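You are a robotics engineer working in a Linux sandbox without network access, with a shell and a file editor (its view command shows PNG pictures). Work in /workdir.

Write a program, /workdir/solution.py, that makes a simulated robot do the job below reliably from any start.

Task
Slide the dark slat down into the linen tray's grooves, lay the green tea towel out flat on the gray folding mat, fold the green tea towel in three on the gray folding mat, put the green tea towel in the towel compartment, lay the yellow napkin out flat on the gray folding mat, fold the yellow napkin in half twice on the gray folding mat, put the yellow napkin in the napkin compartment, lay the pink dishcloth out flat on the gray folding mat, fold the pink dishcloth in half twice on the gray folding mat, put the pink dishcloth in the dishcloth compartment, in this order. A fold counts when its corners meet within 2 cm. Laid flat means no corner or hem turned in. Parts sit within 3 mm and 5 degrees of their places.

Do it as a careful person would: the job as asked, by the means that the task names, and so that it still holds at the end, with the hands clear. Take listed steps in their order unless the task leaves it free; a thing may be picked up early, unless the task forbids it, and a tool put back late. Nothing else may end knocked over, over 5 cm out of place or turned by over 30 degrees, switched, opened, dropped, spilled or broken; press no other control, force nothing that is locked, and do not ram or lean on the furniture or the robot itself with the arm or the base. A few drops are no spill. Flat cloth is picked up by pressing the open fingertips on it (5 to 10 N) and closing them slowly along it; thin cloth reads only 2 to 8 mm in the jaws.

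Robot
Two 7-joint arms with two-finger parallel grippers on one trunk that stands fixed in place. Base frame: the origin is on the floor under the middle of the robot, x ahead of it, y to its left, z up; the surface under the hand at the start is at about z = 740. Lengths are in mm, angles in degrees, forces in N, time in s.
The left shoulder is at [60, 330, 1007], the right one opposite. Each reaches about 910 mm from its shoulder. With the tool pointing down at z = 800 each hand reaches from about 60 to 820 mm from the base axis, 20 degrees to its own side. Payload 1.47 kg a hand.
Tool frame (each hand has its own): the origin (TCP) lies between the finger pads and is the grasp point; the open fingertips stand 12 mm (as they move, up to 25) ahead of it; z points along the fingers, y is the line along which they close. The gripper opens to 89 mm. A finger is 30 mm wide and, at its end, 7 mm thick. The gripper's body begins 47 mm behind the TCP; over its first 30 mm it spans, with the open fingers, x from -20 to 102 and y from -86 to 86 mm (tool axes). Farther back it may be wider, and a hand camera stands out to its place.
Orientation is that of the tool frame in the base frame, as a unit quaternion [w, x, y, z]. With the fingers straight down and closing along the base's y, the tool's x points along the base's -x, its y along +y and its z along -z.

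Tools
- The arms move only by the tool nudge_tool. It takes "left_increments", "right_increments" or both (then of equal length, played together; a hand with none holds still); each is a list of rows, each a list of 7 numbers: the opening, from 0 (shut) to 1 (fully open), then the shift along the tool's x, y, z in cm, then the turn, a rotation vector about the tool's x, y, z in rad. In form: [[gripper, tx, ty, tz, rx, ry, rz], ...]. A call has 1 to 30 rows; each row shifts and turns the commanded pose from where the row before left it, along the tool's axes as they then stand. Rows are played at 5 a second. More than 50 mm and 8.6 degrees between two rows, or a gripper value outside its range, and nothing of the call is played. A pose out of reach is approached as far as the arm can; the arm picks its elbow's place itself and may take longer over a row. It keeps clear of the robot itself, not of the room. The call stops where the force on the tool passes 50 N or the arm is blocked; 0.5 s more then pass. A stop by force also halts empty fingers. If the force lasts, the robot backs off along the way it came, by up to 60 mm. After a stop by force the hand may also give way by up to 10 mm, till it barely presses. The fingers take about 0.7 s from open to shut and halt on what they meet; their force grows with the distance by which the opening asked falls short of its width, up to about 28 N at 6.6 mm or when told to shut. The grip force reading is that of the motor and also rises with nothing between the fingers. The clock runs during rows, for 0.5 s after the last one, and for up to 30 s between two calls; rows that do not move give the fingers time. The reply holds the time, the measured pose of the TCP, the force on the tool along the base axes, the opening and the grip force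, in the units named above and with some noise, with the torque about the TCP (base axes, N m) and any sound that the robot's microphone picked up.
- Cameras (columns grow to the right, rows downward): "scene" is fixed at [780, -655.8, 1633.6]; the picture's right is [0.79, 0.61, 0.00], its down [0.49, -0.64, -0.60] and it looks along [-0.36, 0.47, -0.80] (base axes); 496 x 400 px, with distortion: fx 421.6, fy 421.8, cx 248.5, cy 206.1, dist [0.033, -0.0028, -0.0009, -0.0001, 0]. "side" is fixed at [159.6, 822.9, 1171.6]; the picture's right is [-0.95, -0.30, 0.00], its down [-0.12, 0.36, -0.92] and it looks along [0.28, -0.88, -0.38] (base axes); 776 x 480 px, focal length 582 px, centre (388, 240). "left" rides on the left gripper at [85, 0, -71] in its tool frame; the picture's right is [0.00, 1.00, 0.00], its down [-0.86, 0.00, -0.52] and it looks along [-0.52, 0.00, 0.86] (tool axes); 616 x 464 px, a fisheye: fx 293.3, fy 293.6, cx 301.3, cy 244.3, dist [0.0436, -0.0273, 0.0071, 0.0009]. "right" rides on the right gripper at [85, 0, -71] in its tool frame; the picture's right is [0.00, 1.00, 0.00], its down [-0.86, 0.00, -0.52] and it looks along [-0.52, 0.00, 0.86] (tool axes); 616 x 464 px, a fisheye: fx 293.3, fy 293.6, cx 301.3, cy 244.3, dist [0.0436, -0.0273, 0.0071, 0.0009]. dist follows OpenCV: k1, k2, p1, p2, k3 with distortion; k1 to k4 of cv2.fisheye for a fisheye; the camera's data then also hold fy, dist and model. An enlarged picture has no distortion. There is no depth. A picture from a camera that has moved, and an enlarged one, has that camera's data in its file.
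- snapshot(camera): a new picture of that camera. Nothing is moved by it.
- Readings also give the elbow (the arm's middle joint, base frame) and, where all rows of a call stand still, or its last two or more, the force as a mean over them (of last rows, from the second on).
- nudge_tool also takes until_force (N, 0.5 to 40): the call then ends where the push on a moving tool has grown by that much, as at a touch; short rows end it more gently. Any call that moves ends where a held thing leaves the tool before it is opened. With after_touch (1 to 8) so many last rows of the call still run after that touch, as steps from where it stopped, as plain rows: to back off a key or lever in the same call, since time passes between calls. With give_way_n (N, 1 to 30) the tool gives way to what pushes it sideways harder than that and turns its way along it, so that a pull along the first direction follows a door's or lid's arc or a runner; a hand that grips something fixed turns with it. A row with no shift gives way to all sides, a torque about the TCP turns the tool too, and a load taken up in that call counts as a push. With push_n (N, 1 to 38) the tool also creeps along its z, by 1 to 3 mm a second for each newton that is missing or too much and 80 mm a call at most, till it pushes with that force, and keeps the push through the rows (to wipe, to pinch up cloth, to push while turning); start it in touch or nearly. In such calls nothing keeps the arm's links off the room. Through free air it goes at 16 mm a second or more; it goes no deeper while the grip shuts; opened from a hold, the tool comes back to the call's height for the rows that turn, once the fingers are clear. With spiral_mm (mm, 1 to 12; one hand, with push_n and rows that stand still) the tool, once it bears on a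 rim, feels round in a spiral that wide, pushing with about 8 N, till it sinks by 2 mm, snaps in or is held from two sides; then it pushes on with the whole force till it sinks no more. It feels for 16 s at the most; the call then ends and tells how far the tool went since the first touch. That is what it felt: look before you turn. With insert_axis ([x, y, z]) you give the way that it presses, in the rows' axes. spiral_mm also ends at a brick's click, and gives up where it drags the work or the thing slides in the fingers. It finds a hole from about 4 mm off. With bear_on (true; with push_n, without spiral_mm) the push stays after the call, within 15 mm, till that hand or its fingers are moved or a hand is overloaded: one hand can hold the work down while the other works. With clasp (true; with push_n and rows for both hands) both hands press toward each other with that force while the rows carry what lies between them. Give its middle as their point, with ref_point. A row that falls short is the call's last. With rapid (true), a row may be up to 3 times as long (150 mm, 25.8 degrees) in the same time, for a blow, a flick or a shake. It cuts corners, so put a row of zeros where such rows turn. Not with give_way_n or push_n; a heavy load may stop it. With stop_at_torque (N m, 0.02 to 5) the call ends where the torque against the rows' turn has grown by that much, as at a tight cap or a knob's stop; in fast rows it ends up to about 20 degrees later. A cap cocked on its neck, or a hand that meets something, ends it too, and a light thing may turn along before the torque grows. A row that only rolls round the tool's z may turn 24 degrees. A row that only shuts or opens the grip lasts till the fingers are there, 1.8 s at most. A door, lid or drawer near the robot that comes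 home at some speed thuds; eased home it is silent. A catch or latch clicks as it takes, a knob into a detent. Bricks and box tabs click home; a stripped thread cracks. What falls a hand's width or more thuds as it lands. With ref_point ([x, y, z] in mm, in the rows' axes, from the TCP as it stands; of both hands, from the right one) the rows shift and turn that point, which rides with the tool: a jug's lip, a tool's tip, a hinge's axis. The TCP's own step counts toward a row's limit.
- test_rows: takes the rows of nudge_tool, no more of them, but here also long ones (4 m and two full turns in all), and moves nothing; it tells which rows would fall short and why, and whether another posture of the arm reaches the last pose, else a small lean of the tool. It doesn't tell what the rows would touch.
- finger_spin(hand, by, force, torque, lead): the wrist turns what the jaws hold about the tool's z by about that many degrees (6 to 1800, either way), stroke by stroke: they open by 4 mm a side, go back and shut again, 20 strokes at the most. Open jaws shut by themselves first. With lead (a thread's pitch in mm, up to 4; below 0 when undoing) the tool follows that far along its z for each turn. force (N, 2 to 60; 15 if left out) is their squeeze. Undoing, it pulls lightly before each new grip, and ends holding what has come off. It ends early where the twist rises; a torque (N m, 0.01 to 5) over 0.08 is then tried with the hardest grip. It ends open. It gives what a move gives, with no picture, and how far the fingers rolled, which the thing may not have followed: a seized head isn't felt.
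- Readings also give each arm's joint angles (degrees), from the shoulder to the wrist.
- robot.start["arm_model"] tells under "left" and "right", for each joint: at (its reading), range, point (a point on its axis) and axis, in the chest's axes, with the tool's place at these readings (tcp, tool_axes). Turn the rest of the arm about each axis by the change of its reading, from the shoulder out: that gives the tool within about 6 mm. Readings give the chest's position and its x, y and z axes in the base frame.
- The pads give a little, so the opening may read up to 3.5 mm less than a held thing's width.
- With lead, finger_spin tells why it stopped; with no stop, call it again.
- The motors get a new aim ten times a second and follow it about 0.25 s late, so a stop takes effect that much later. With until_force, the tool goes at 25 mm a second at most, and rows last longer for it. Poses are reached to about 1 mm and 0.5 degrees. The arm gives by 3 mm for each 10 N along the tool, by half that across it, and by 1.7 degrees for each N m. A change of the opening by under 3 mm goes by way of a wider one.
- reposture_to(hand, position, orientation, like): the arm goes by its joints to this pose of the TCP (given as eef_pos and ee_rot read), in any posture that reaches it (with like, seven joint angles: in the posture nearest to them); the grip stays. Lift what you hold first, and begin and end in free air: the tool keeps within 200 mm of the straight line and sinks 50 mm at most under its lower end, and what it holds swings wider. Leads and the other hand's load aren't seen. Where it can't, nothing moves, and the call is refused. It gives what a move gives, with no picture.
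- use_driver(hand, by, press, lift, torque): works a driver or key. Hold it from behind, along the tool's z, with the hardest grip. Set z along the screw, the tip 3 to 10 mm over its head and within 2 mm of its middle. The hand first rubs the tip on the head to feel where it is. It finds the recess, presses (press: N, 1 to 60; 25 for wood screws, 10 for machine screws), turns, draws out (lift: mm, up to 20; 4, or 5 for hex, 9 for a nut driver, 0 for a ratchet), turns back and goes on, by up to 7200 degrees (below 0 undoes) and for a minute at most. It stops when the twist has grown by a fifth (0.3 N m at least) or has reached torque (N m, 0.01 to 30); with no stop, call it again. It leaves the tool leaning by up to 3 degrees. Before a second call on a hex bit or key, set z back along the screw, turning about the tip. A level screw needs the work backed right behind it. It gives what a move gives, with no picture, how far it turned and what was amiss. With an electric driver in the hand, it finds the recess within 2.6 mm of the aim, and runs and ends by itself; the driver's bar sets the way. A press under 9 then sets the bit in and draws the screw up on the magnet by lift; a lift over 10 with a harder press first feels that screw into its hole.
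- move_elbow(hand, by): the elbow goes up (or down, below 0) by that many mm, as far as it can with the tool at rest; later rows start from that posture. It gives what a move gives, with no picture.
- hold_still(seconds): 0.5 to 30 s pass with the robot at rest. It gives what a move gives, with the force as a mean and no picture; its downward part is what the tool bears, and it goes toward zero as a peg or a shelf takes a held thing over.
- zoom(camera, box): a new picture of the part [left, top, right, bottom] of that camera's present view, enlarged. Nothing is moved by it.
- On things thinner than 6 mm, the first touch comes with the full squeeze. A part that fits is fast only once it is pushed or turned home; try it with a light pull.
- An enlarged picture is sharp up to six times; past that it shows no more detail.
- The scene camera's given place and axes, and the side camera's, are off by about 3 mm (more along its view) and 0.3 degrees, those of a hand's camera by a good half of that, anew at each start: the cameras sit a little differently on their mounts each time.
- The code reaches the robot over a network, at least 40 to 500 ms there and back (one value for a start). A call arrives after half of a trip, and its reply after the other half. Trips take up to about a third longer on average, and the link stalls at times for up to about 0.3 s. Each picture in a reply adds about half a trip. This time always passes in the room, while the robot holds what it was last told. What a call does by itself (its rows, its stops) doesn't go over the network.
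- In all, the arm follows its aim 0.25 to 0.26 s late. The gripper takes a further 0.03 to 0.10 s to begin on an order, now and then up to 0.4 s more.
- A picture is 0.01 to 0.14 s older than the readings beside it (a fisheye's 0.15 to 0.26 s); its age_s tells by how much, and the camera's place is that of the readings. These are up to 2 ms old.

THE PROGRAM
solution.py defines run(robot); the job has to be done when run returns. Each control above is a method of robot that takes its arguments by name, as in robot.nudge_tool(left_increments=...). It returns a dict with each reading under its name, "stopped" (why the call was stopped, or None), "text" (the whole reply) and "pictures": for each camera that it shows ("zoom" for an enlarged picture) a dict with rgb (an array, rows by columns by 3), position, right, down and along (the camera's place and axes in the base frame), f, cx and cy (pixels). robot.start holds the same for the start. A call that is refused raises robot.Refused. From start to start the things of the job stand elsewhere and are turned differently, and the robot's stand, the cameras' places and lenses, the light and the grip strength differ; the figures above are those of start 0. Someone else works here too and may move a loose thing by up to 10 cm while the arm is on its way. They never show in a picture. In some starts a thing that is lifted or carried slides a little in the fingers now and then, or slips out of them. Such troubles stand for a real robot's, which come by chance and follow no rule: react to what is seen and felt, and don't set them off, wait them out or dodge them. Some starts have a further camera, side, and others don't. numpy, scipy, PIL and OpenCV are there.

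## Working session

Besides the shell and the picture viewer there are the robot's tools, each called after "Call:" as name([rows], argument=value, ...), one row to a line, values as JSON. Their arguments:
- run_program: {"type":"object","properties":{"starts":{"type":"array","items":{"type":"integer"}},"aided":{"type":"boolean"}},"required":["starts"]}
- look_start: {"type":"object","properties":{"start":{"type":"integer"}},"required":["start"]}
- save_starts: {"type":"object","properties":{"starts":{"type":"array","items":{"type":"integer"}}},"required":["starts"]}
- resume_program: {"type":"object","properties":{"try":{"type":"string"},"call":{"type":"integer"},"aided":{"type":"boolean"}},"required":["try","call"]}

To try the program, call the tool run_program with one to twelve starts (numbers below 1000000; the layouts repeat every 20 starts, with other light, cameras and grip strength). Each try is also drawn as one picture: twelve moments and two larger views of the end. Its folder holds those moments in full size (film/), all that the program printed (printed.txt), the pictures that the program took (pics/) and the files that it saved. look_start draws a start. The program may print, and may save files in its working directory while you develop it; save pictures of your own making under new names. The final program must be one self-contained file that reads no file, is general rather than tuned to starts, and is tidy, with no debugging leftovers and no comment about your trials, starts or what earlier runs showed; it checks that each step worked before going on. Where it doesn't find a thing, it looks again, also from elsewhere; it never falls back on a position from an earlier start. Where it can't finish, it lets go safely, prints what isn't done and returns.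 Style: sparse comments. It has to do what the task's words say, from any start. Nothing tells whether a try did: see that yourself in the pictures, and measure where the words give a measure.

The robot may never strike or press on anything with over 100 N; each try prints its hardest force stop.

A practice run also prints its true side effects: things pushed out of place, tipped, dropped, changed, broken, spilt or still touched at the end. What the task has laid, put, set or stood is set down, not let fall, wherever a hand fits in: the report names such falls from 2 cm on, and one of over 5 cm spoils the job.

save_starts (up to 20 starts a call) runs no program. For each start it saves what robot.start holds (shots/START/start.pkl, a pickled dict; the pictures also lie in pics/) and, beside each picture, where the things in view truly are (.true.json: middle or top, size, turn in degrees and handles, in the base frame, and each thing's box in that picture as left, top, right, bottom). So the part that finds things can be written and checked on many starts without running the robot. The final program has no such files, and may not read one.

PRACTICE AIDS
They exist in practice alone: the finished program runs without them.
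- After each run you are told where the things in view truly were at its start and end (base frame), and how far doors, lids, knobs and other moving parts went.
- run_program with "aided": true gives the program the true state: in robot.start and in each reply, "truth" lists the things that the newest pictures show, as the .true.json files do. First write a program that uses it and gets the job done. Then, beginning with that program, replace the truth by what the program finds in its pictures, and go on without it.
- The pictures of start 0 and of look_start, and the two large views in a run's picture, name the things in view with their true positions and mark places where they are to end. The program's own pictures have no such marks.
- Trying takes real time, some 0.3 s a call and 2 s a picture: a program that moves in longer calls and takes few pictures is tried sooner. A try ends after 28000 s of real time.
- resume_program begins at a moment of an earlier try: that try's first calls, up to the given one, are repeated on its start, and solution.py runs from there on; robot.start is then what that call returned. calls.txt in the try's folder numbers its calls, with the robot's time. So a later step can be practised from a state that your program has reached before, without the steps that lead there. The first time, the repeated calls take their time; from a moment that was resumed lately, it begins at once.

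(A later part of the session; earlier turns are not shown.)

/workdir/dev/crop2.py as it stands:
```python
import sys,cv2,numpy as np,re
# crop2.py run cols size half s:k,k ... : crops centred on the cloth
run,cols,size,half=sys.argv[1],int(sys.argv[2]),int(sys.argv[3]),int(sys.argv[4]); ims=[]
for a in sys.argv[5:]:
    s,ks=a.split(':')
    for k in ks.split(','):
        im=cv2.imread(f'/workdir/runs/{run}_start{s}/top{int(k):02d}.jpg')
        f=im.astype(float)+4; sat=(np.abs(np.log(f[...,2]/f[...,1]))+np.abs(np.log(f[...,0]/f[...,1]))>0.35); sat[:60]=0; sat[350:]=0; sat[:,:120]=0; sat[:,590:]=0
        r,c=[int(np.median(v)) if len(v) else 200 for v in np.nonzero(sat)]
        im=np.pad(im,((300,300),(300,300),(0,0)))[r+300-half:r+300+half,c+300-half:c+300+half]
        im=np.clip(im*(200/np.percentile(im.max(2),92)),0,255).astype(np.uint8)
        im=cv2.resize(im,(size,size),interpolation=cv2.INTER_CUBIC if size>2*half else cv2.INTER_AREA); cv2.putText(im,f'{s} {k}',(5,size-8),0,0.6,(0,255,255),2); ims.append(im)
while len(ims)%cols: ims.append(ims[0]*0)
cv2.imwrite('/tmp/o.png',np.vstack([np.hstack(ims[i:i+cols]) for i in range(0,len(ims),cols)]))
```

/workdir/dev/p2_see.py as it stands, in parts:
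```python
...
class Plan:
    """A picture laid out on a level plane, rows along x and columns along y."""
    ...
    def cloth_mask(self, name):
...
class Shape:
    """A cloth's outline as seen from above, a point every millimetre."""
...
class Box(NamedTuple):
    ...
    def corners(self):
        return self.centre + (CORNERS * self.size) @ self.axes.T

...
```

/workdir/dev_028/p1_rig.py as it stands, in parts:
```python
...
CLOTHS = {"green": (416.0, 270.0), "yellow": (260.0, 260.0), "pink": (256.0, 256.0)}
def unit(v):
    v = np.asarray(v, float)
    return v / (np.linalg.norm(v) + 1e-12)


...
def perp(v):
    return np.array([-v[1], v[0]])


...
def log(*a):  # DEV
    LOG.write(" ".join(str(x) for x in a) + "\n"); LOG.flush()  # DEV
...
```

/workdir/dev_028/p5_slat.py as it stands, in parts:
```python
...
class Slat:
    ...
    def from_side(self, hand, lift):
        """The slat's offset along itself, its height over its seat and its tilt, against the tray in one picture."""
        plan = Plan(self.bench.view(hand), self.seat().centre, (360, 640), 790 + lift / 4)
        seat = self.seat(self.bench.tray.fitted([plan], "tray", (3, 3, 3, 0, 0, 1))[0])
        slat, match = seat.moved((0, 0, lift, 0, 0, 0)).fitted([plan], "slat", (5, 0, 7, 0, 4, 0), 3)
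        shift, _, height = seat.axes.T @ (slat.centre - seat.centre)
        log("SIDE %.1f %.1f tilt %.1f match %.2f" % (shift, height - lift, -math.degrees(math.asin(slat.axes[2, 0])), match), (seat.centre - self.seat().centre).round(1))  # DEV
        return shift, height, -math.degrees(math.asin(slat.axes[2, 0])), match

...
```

```bash
cd /workdir; for s in 2 39 45; do grep -B7 -m1 "^SETBACK a hand" runs/037_start$s/log.txt | cut -c1-400; echo; done; grep -B5 -m1 "^SETBACK" runs/037_start12/log.txt | cut -c1-600; grep -A1 -B3 STOP runs/039_start2/log.txt | cut -c1-700
```

```text
  127.6 n6 r [333, -70, 1040, -180, 12, 0, 89] err [0.4, 3.1, 2.6, 0.1] F [-0.1, -0.2, 1.3] w 88.7 q [-3, -38, 40, 128, 18, 73, 28] | l [400, 290, 980, 180, 0, 0, 42] err [3.3, 0.4, -1.5, -0.1] F [-0.1, -0.8, -1.0] w 41.6 q [81, -53, -53, 132, -40, 87, 44] 
LOOK yellow area 62007.0 True [213. 265. 256. 260.] misfit 7.4 [5. 1. 3. 2.] [412.   8.] yaw 2
TRAY [4.3 2. ] -0.0 0.99
STATE yellow None 128
SAVE 5 1.7 0 hem
  130.5 n7 l [511, -111, 834, 85, 0, 0, 36] err [-3.6, 18.5, 2.1, 3.9] F [0.3, 0.1, -0.4] w 35.9 q [175, -75, -91, 83, -76, 91, -13] | r [315, -90, 834, -273, 0, 0, 36] err [-1.6, -0.7, -1.1, -0.4] F [-0.2, 0.3, -0.1] w 36.1 q [-28, -37, 70, 148, 43, 56, 103] STOP astray // left hand out of reach, approached as far as the arm can: row 7 (row 7: joint 1 at its end (1 is at the shoulder); short by 1
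  131.7 n7 l [511, -111, 834, 85, 0, 0, 36] err [-3.3, 18.9, 2.0, 4.0] F [0.2, 0.0, 0.0] w 35.9 q [175, -75, -91, 83, -76, 91, -13] | r [315, -90, 834, -273, 0, 0, 36] err [-1.7, -0.4, -0.8, -0.2] F [0.2, -0.0, -0.0] w 36.1 q [-28, -37, 70, 148, 43, 56, 103] STOP astray // 
SETBACK a hand could not get to its place

  220.7 n7 l [311, 98, 743, 272, 0, 0, 36] err [-3.1, 0.6, 1.2, -0.1] F [-0.8, 0.5, 2.6] w 35.4 q [28, 1, 15, 156, 0, 23, 135] | r [505, 105, 743, -89, 0, 0, 36] err [4.5, -2.0, 1.2, -0.2] F [0.4, 0.0, 0.6] w 36.6 q [59, 45, -20, 88, 18, 50, -58] 
  221.9 n3 l [311, 98, 743, 272, 0, 0, 36] err [-3.1, 0.6, 1.2, -0.1] F [-0.7, 0.2, 2.7] w 35.4 q [28, 1, 15, 156, 0, 23, 135] | r [505, 105, 741, -89, 0, 0, 36] err [4.7, -1.8, 2.9, -0.2] F [0.6, -1.1, 3.0] w 36.6 q [59, 45, -20, 88, 18, 50, -58] 
PRESS [('left', np.float64(2.7)), ('right', np.float64(3.0))]
  223.7 n6 l [330, 99, 742, 272, 0, 0, 0] err [-2.2, 0.2, 2.2, -0.4] F [-2.0, -0.5, 2.9] w 2.1 q [26, 3, 14, 153, -1, 24, 133] | r [486, 105, 741, -89, 0, 0, 0] err [6.7, -0.2, 4.1, -0.4] F [2.3, 1.2, 4.2] w 2.5 q [63, 44, -22, 91, 19, 48, -57] 
PINCH [('left', 2.1), ('right', 2.5)]
  224.8 n14 l [393, 68, 1003, 180, 0, 0, 0] err [-62.0, 30.4, -184.4, 89.9] F [-0.7, -0.1, -1.0] w 2.1 q [26, -10, 14, 150, 4, 40, 127] | r [394, -84, 1003, -180, 0, 0, 0] err [85.7, 171.9, -175.1, 83.8] F [-0.5, -0.2, -0.5] w 2.2 q [65, 32, -25, 95, 16, 56, -49] STOP astray // left hand out of reach, approached as far as the arm can: row 3 (row 3: the arm would meet the other arm; short by 12.0 m
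  226.0 n14 l [393, 68, 1003, 180, 0, 0, 0] err [-62.0, 30.4, -184.4, 89.8] F [0.0, -0.1, -0.1] w 2.1 q [26, -10, 14, 150, 4, 40, 127] | r [394, -84, 1003, -180, 0, 0, 0] err [85.7, 172.2, -174.7, 83.8] F [-0.1, 0.1, -0.1] w 2.2 q [65, 33, -25, 95, 16, 56, -49] STOP astray // 
SETBACK a hand could not get to its place

  232.7 n7 l [415, 100, 741, 89, 0, 0, 56] err [1.3, -1.2, 1.2, 0.0] F [-0.8, -0.0, 7.2] w 56.2 q [36, 14, -3, 138, 1, 28, -59] | r [411, -107, 741, -271, 0, 0, 56] err [4.8, -2.8, 1.0, -0.1] F [-2.6, -3.1, 9.1] w 56.0 q [-73, -47, 105, 134, 63, 52, 79] 
PRESS [('left', np.float64(7.2)), ('right', np.float64(9.1))]
  234.9 n8 l [415, 101, 744, 89, 0, 0, 0] err [3.5, -3.2, 1.2, 0.0] F [0.6, -1.8, 9.1] w 3.8 q [36, 13, -3, 138, 1, 28, -59] | r [411, -105, 744, -271, 0, 0, 0] err [4.8, -2.6, 1.0, 0.0] F [-4.1, 0.2, 11.1] w 3.5 q [-73, -47, 105, 134, 63, 52, 80] 
PINCH [('left', 3.8), ('right', 3.5)]
  236.5 n4 l [415, 100, 881, 89, 0, 0, 0] err [-1.0, -1.3, -4.4, 0.1] F [0.1, -1.2, 0.2] w 3.8 q [36, -4, -2, 133, 0, 51, -57] | r [411, -107, 881, -271, 0, 0, 0] err [5.3, -2.1, -4.3, 0.0] F [-0.3, 0.2, 0.8] w 3.5 q [-58, -44, 80, 130, 47, 68, 87] 
  238.8 n13 l [301, -116, 865, 180, 0, 0, 0] err [43.7, 84.8, 2.2, -34.1] F [-1.7, 2.5, -1.3] w 3.8 q [44, 3, 8, 127, -1, 50, 19] | r [508, -115, 865, -180, 0, 0, 0] err [-26.5, -2.0, 3.9, -29.9] F [1.6, -2.9, -0.2] w 3.5 q [-79, -28, 98, 121, 34, 60, 32] STOP astray // left hand out of reach, approached as far as the arm can: row 8 (row 8: the arm would meet the other arm; short by 13.0 mm and 5.
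  240.0 n13 l [301, -116, 865, 180, 0, 0, 0] err [43.3, 84.5, 2.3, -34.4] F [-3.1, 5.2, -0.3] w 3.8 q [44, 3, 8, 126, -1, 50, 18] | r [508, -115, 865, -180, 0, 0, 0] err [-26.4, -2.6, 3.7, -30.1] F [2.9, -5.2, 0.1] w 3.5 q [-79, -28, 98, 121, 34, 59, 32] STOP astray // stops so far: 2, the hardest at 50 N
SETBACK a hand could not get to its place

  46.2 n6 l [214, 78, 999, 180, -25, 0, 0] err [0.4, -1.6, -0.8, 0.1] F [-0.7, -1.6, -0.5] w 3.9 q [47, -20, -3, 128, 16, 90, 42] | r [215, -96, 999, -180, -25, 0, 0] err [0.6, -1.0, -0.6, -0.2] F [0.0, 1.9, -0.1] w 3.0 q [60, -24, -16, 130, 11, 90, 45] 
  49.9 n16 l [487, 69, 748, 180, 0, 0, 0] err [-0.1, 1.9, -0.7, 0.0] F [0.4, 0.1, 1.0] w 3.9 q [40, 24, -9, 122, 6, 35, 28] | r [487, -85, 748, -180, 0, 0, 0] err [-0.1, -2.2, 0.3, 0.1] F [-1.1, -0.8, 3.1] w 3.0 q [50, 24, -20, 123, 13, 36, 20] 
  51.3 n4 l [487, 69, 743, 180, 0, 0, 0] err [0.5, 1.8, 2.6, -0.1] F [-2.9, 2.1, 8.1] w 3.9 q [40, 24, -9, 122, 6, 35, 27] | r [487, -85, 743, -180, 0, 0, 0] err [0.6, -1.5, 3.3, 0.1] F [-2.7, -1.7, 7.9] w 3.0 q [50, 24, -20, 123, 14, 35, 20] 
  53.8 n9 l [487, 102, 823, 180, 0, 0, 42] err [0.3, 3.0, -1.3, -0.2] F [0.6, -0.8, -0.5] w 42.5 q [38, 12, -10, 124, 3, 44, 26] | r [488, -118, 823, -180, 0, 0, 42] err [-0.6, -0.6, -0.2, 0.1] F [0.0, -0.1, -0.2] w 41.6 q [49, 12, -24, 125, 7, 45, 21] 
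  55.3 n5 r [329, -68, 1040, -180, 12, 0, 89] err [30.1, 14.3, -37.0, 0.6] F [-4.9, 3.6, 3.6] w 89.2 q [58, -22, -10, 132, -12, 62, 53] | l [400, 290, 980, 180, 0, 0, 42] err [15.1, -60.3, -20.8, -3.0] F [-0.3, 0.0, 3.6] w 57.4 q [32, -22, -15, 136, -5, 64, 17] STOP stopped in row 5 (left hand): the force on the tool passed its limit at 55 N (the readings are from after the stop); the commanded pose is now the measured one // left joints allow a turn about the tool's z of: [240.0, -170.0] / right joints allow a turn about the tool's z of: [130.0, -270.0] / stops so far: 1, the hardest at 55 N 
SETBACK stopped in row 5 (left hand): the force on the tool passed its limit at 55 N (the readings are from after the stop); the commanded pose is now the measured one
  68.0 n6 l [317, 81, 743, 175, 0, 0, 0] err [-0.1, 2.4, 0.9, -0.1] F [-0.9, 3.7, 8.2] w 2.1 q [78, 4, -34, 153, 5, 24, 35] | r [296, -87, 742, -189, 0, 0, 0] err [2.8, -1.3, 2.3, 0.1] F [-5.0, -6.9, 21.8] w 3.6 q [15, 1, 30, 156, -2, 23, 56] 
PINCH [('left', 2.1), ('right', 3.6)]
  70.0 n7 l [395, 73, 1003, 180, 0, 0, 0] err [-0.7, 0.5, -1.1, -0.5] F [0.5, -0.1, -0.2] w 2.1 q [78, -14, -37, 119, -9, 73, 45] | r [395, -93, 1003, -180, 0, 0, 0] err [4.1, -2.6, -0.7, 0.2] F [-0.6, 0.3, -0.3] w 2.2 q [13, -14, 20, 121, 4, 72, 31] 
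  71.5 n12 l [395, 144, 1003, 180, 0, 0, 0] err [-0.5, -58.3, -0.6, -0.3] F [0.3, -1.7, 0.1] w 2.1 q [77, -16, -36, 120, -10, 73, 44] | r [395, -164, 1003, -180, 0, 0, 0] err [2.3, 58.9, -0.6, 0.1] F [0.1, 1.8, 1.2] w 2.2 q [13, -15, 19, 122, 5, 72, 29] STOP stopped in row 4 (left hand): the force on the tool changed by as much as was asked; the commanded pose now lies on the row's line, as far along as the tool got // left joints allow a turn about the tool's z of: [260.0, -130.0] / right joints allow a turn about the tool's z of: [150.0, -210.0] / stopped in row 4 (left hand): the force on the tool changed by as much as was asked; the commanded pose now lies on the row's line, as far along
STRETCH 187 True 2.1 2.2
```

```bash
cd /workdir; python3 dev/crop2.py 037 5 380 160 17:8,9,10,11 13:8,9,10,11 14:9,10,11 19:4,5 45:3,4
```

```text
(no output)
```

View /tmp/o.png

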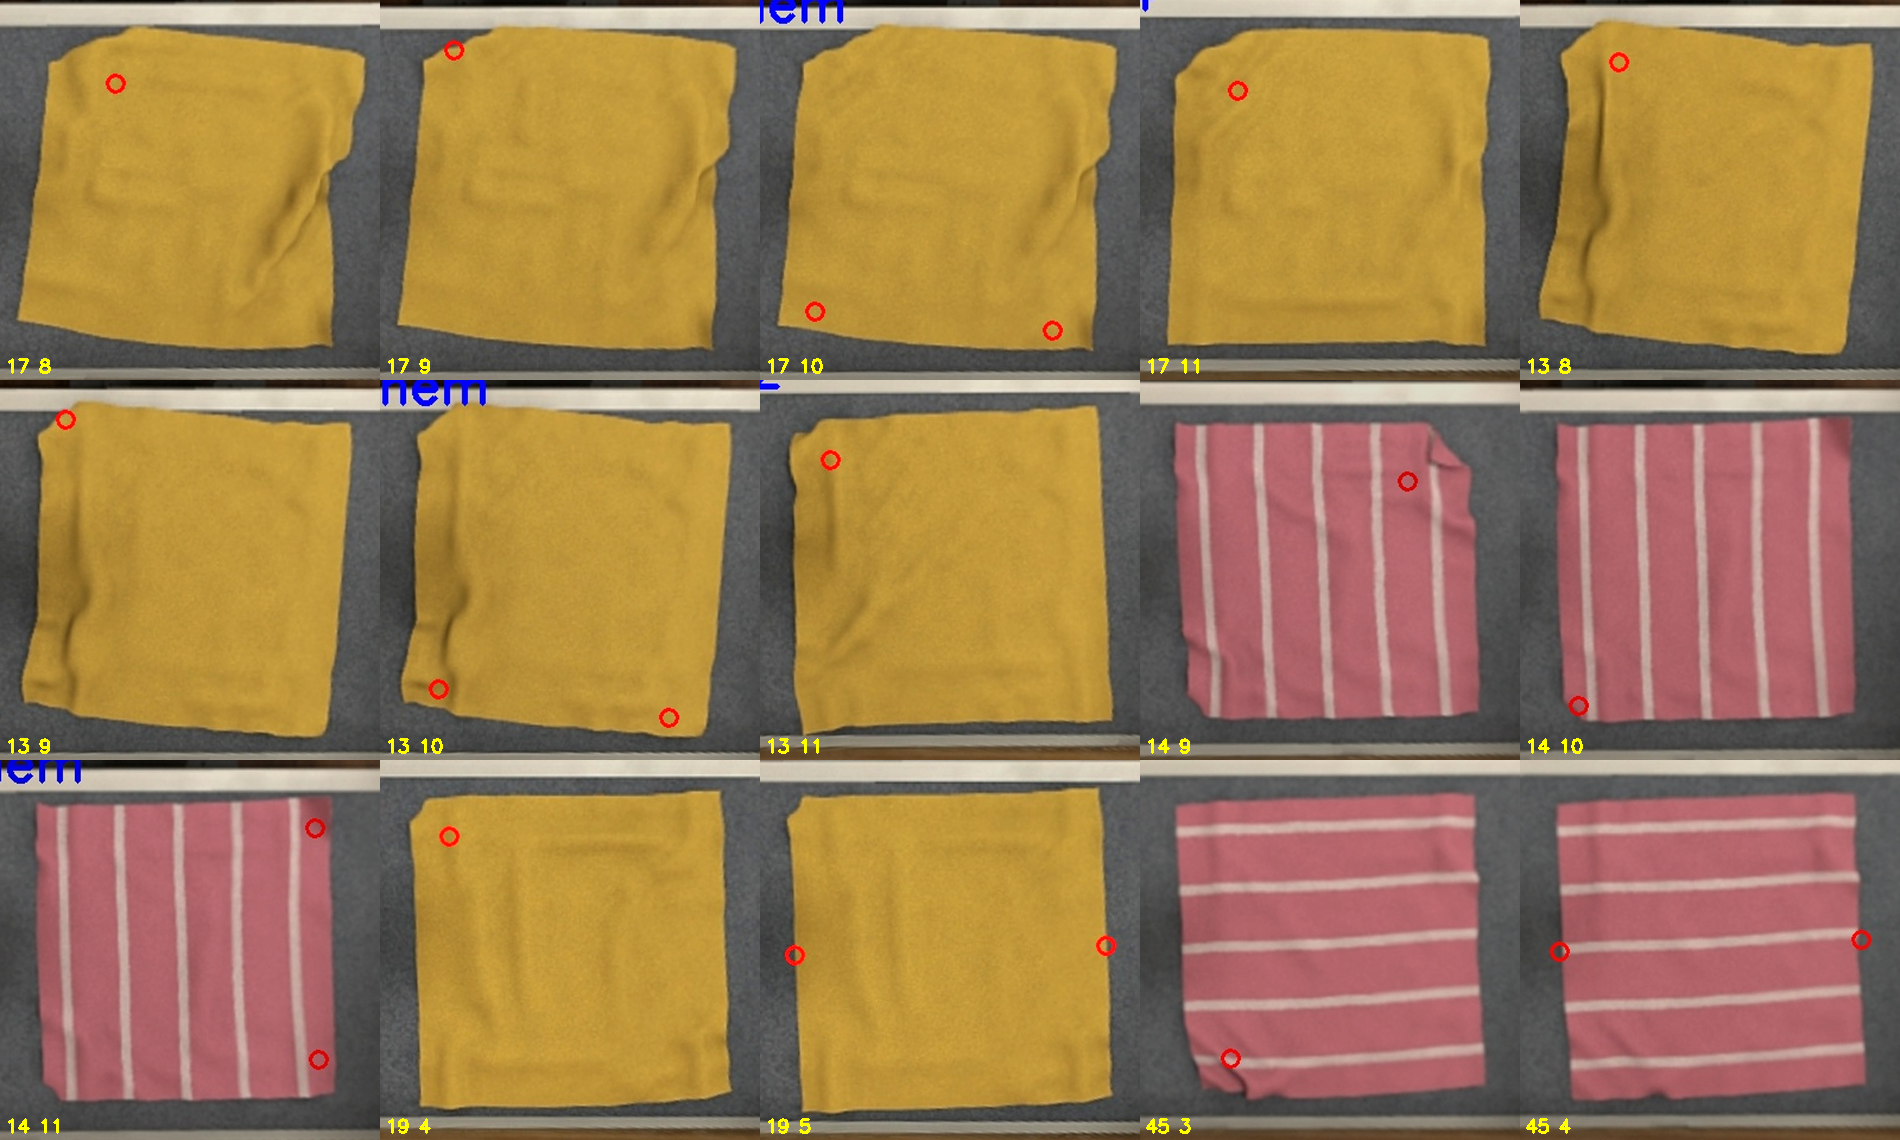

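```bash
cd /workdir; cat > dev/gaps.py <<'E'
import sys,glob,os; os.makedirs('/tmp/mk',exist_ok=True); os.chdir('/tmp/mk')
exec(open('/workdir/dev/p1_rig.py').read()+open('/workdir/dev/p2_see.py').read())
out=[]
for f in sorted(sum([glob.glob(f'/workdir/runs/{r}_start*/top*.jpg') for r in sys.argv[1:]],[])):
    im=cv2.imread(f); P=Plan.__new__(Plan); P.origin,P.res=np.zeros(2),1.0; P.rgb=im[:,:,::-1].astype(np.float32); P.seen=np.ones(im.shape[:2],bool)
    lv=np.log(P.rgb+4); P.red,P.blue,P.light=lv[...,0]-lv[...,1],lv[...,2]-lv[...,1],P.rgb[...,1]
    for n,(L,W) in CLOTHS.items():
        m=P.cloth_mask(n)
        if m.sum()>0.9*L*W:
            s=Shape(P,m); q=s.quad
            if q.misfit>30: continue
            for k in range(4):
                a,b=unit(q.sides[k]),-unit(q.sides[k-1]); loc=np.linalg.solve(np.c_[a,b],(s.line-q.corners[k]).T)
                o=[np.median(loc[i][(abs(loc[1-i]-36)<10)&(abs(loc[i])<25)]) for i in (0,1)]
                c=q.corners[k]+a*o[0]+b*o[1]; g=np.linalg.norm(s.line-c,axis=1).min()
                r,cc=q.corners[k].astype(int)+60; z=np.pad(im,((60,60),(60,60),(0,0)))[r-45:r+45,cc-45:cc+45]
                if z.shape[:2]==(90,90): out.append((g,q.gaps[k,0],z))
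print(len(out),np.histogram([o[0] for o in out],range(0,20))[0],np.histogram([o[1] for o in out],range(0,20))[0])
sel=sorted([o for o in out if 4.5<o[0]<11 or 7<o[1]<12],key=lambda o:o[0]); sel=sel[::len(sel)//126+1]; ims=[]
for g,G,z in sel:
    z=cv2.resize(np.clip(z*(200/np.percentile(z.max(2),90)),0,255).astype(np.uint8),(135,135),interpolation=cv2.INTER_CUBIC); cv2.putText(z,'%.1f %.1f'%(g,G),(2,12),0,0.45,(255,255,0),1); ims.append(z)
ims+=[ims[0]*0]*(-len(ims)%14); cv2.imwrite('/tmp/o.png',np.vstack([np.hstack(ims[i:i+14]) for i in range(0,len(ims),14)]))
E
python3 dev/gaps.py 028 035 037 2>&1 | tail -3
```

```text
608 [ 21  39  75  98 105  89  60  34  13   6  16   5   7   6   7   8   5   2
   3] [22 48 63 77 91 74 59 47 27 15 13  6  7  7  5  2  3  3  3]
```

View /tmp/o.png

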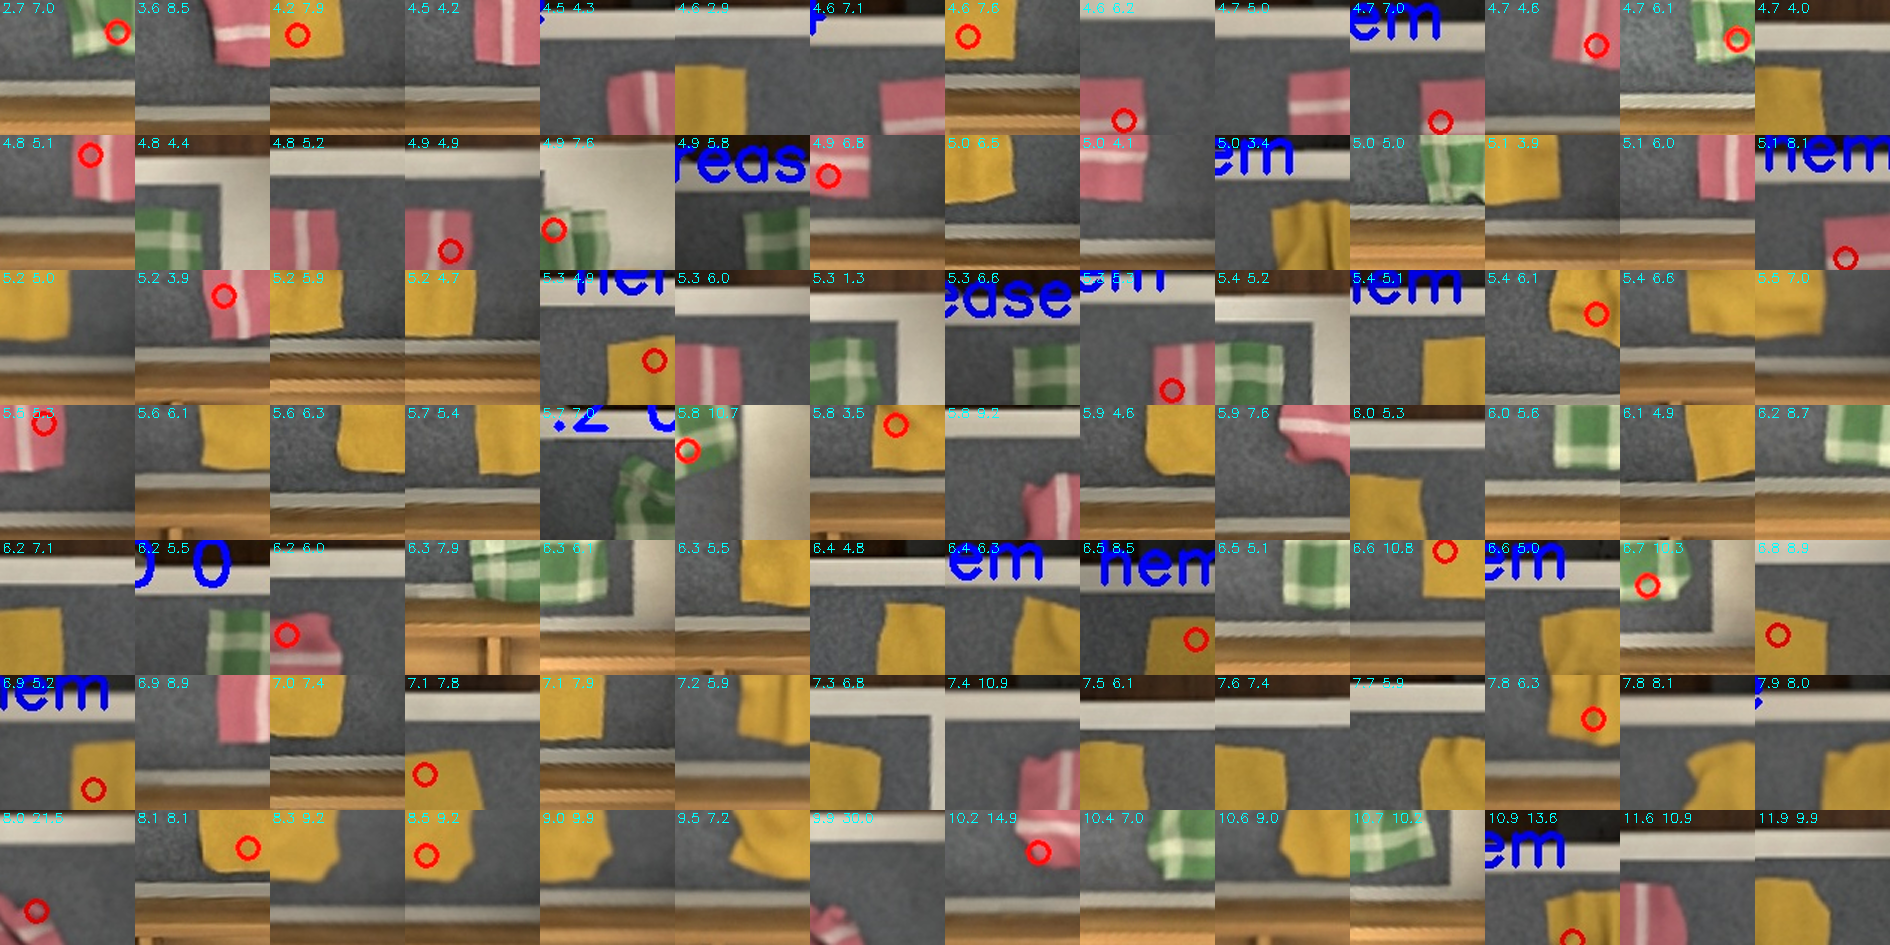

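```bash
cd /workdir; python3 - <<'E'
s=open('dev/gaps.py').read()
s=s.replace("c=q.corners[k]+a*o[0]+b*o[1]; g=np.linalg.norm(s.line-c,axis=1).min()","d=unit(a+b); dep=(s.line-q.corners[k])@d; g=np.ptp((s.line[dep<dep.min()+4]-q.corners[k])@perp(d))")
s=s.replace("range(0,20))[0],np","range(8,40))[0],np").replace("4.5<o[0]<11 or 7<o[1]<12","15<o[0] and o[1]<13").replace("sel=sel[::len(sel)//126+1]","sel=sel[-126:]")
open('dev/gaps.py','w').write(s)
E
python3 dev/gaps.py 028 035 037 2>&1 | tail -4
```

```text
608 [  6  11  40  81 154 122  52  30  20  11   6   5   8   1   7   2   5   4
   4   6   3   5   4   3   5   1   1   1   0   1   0] [22 48 63 77 91 74 59 47 27 15 13  6  7  7  5  2  3  3  3]
```

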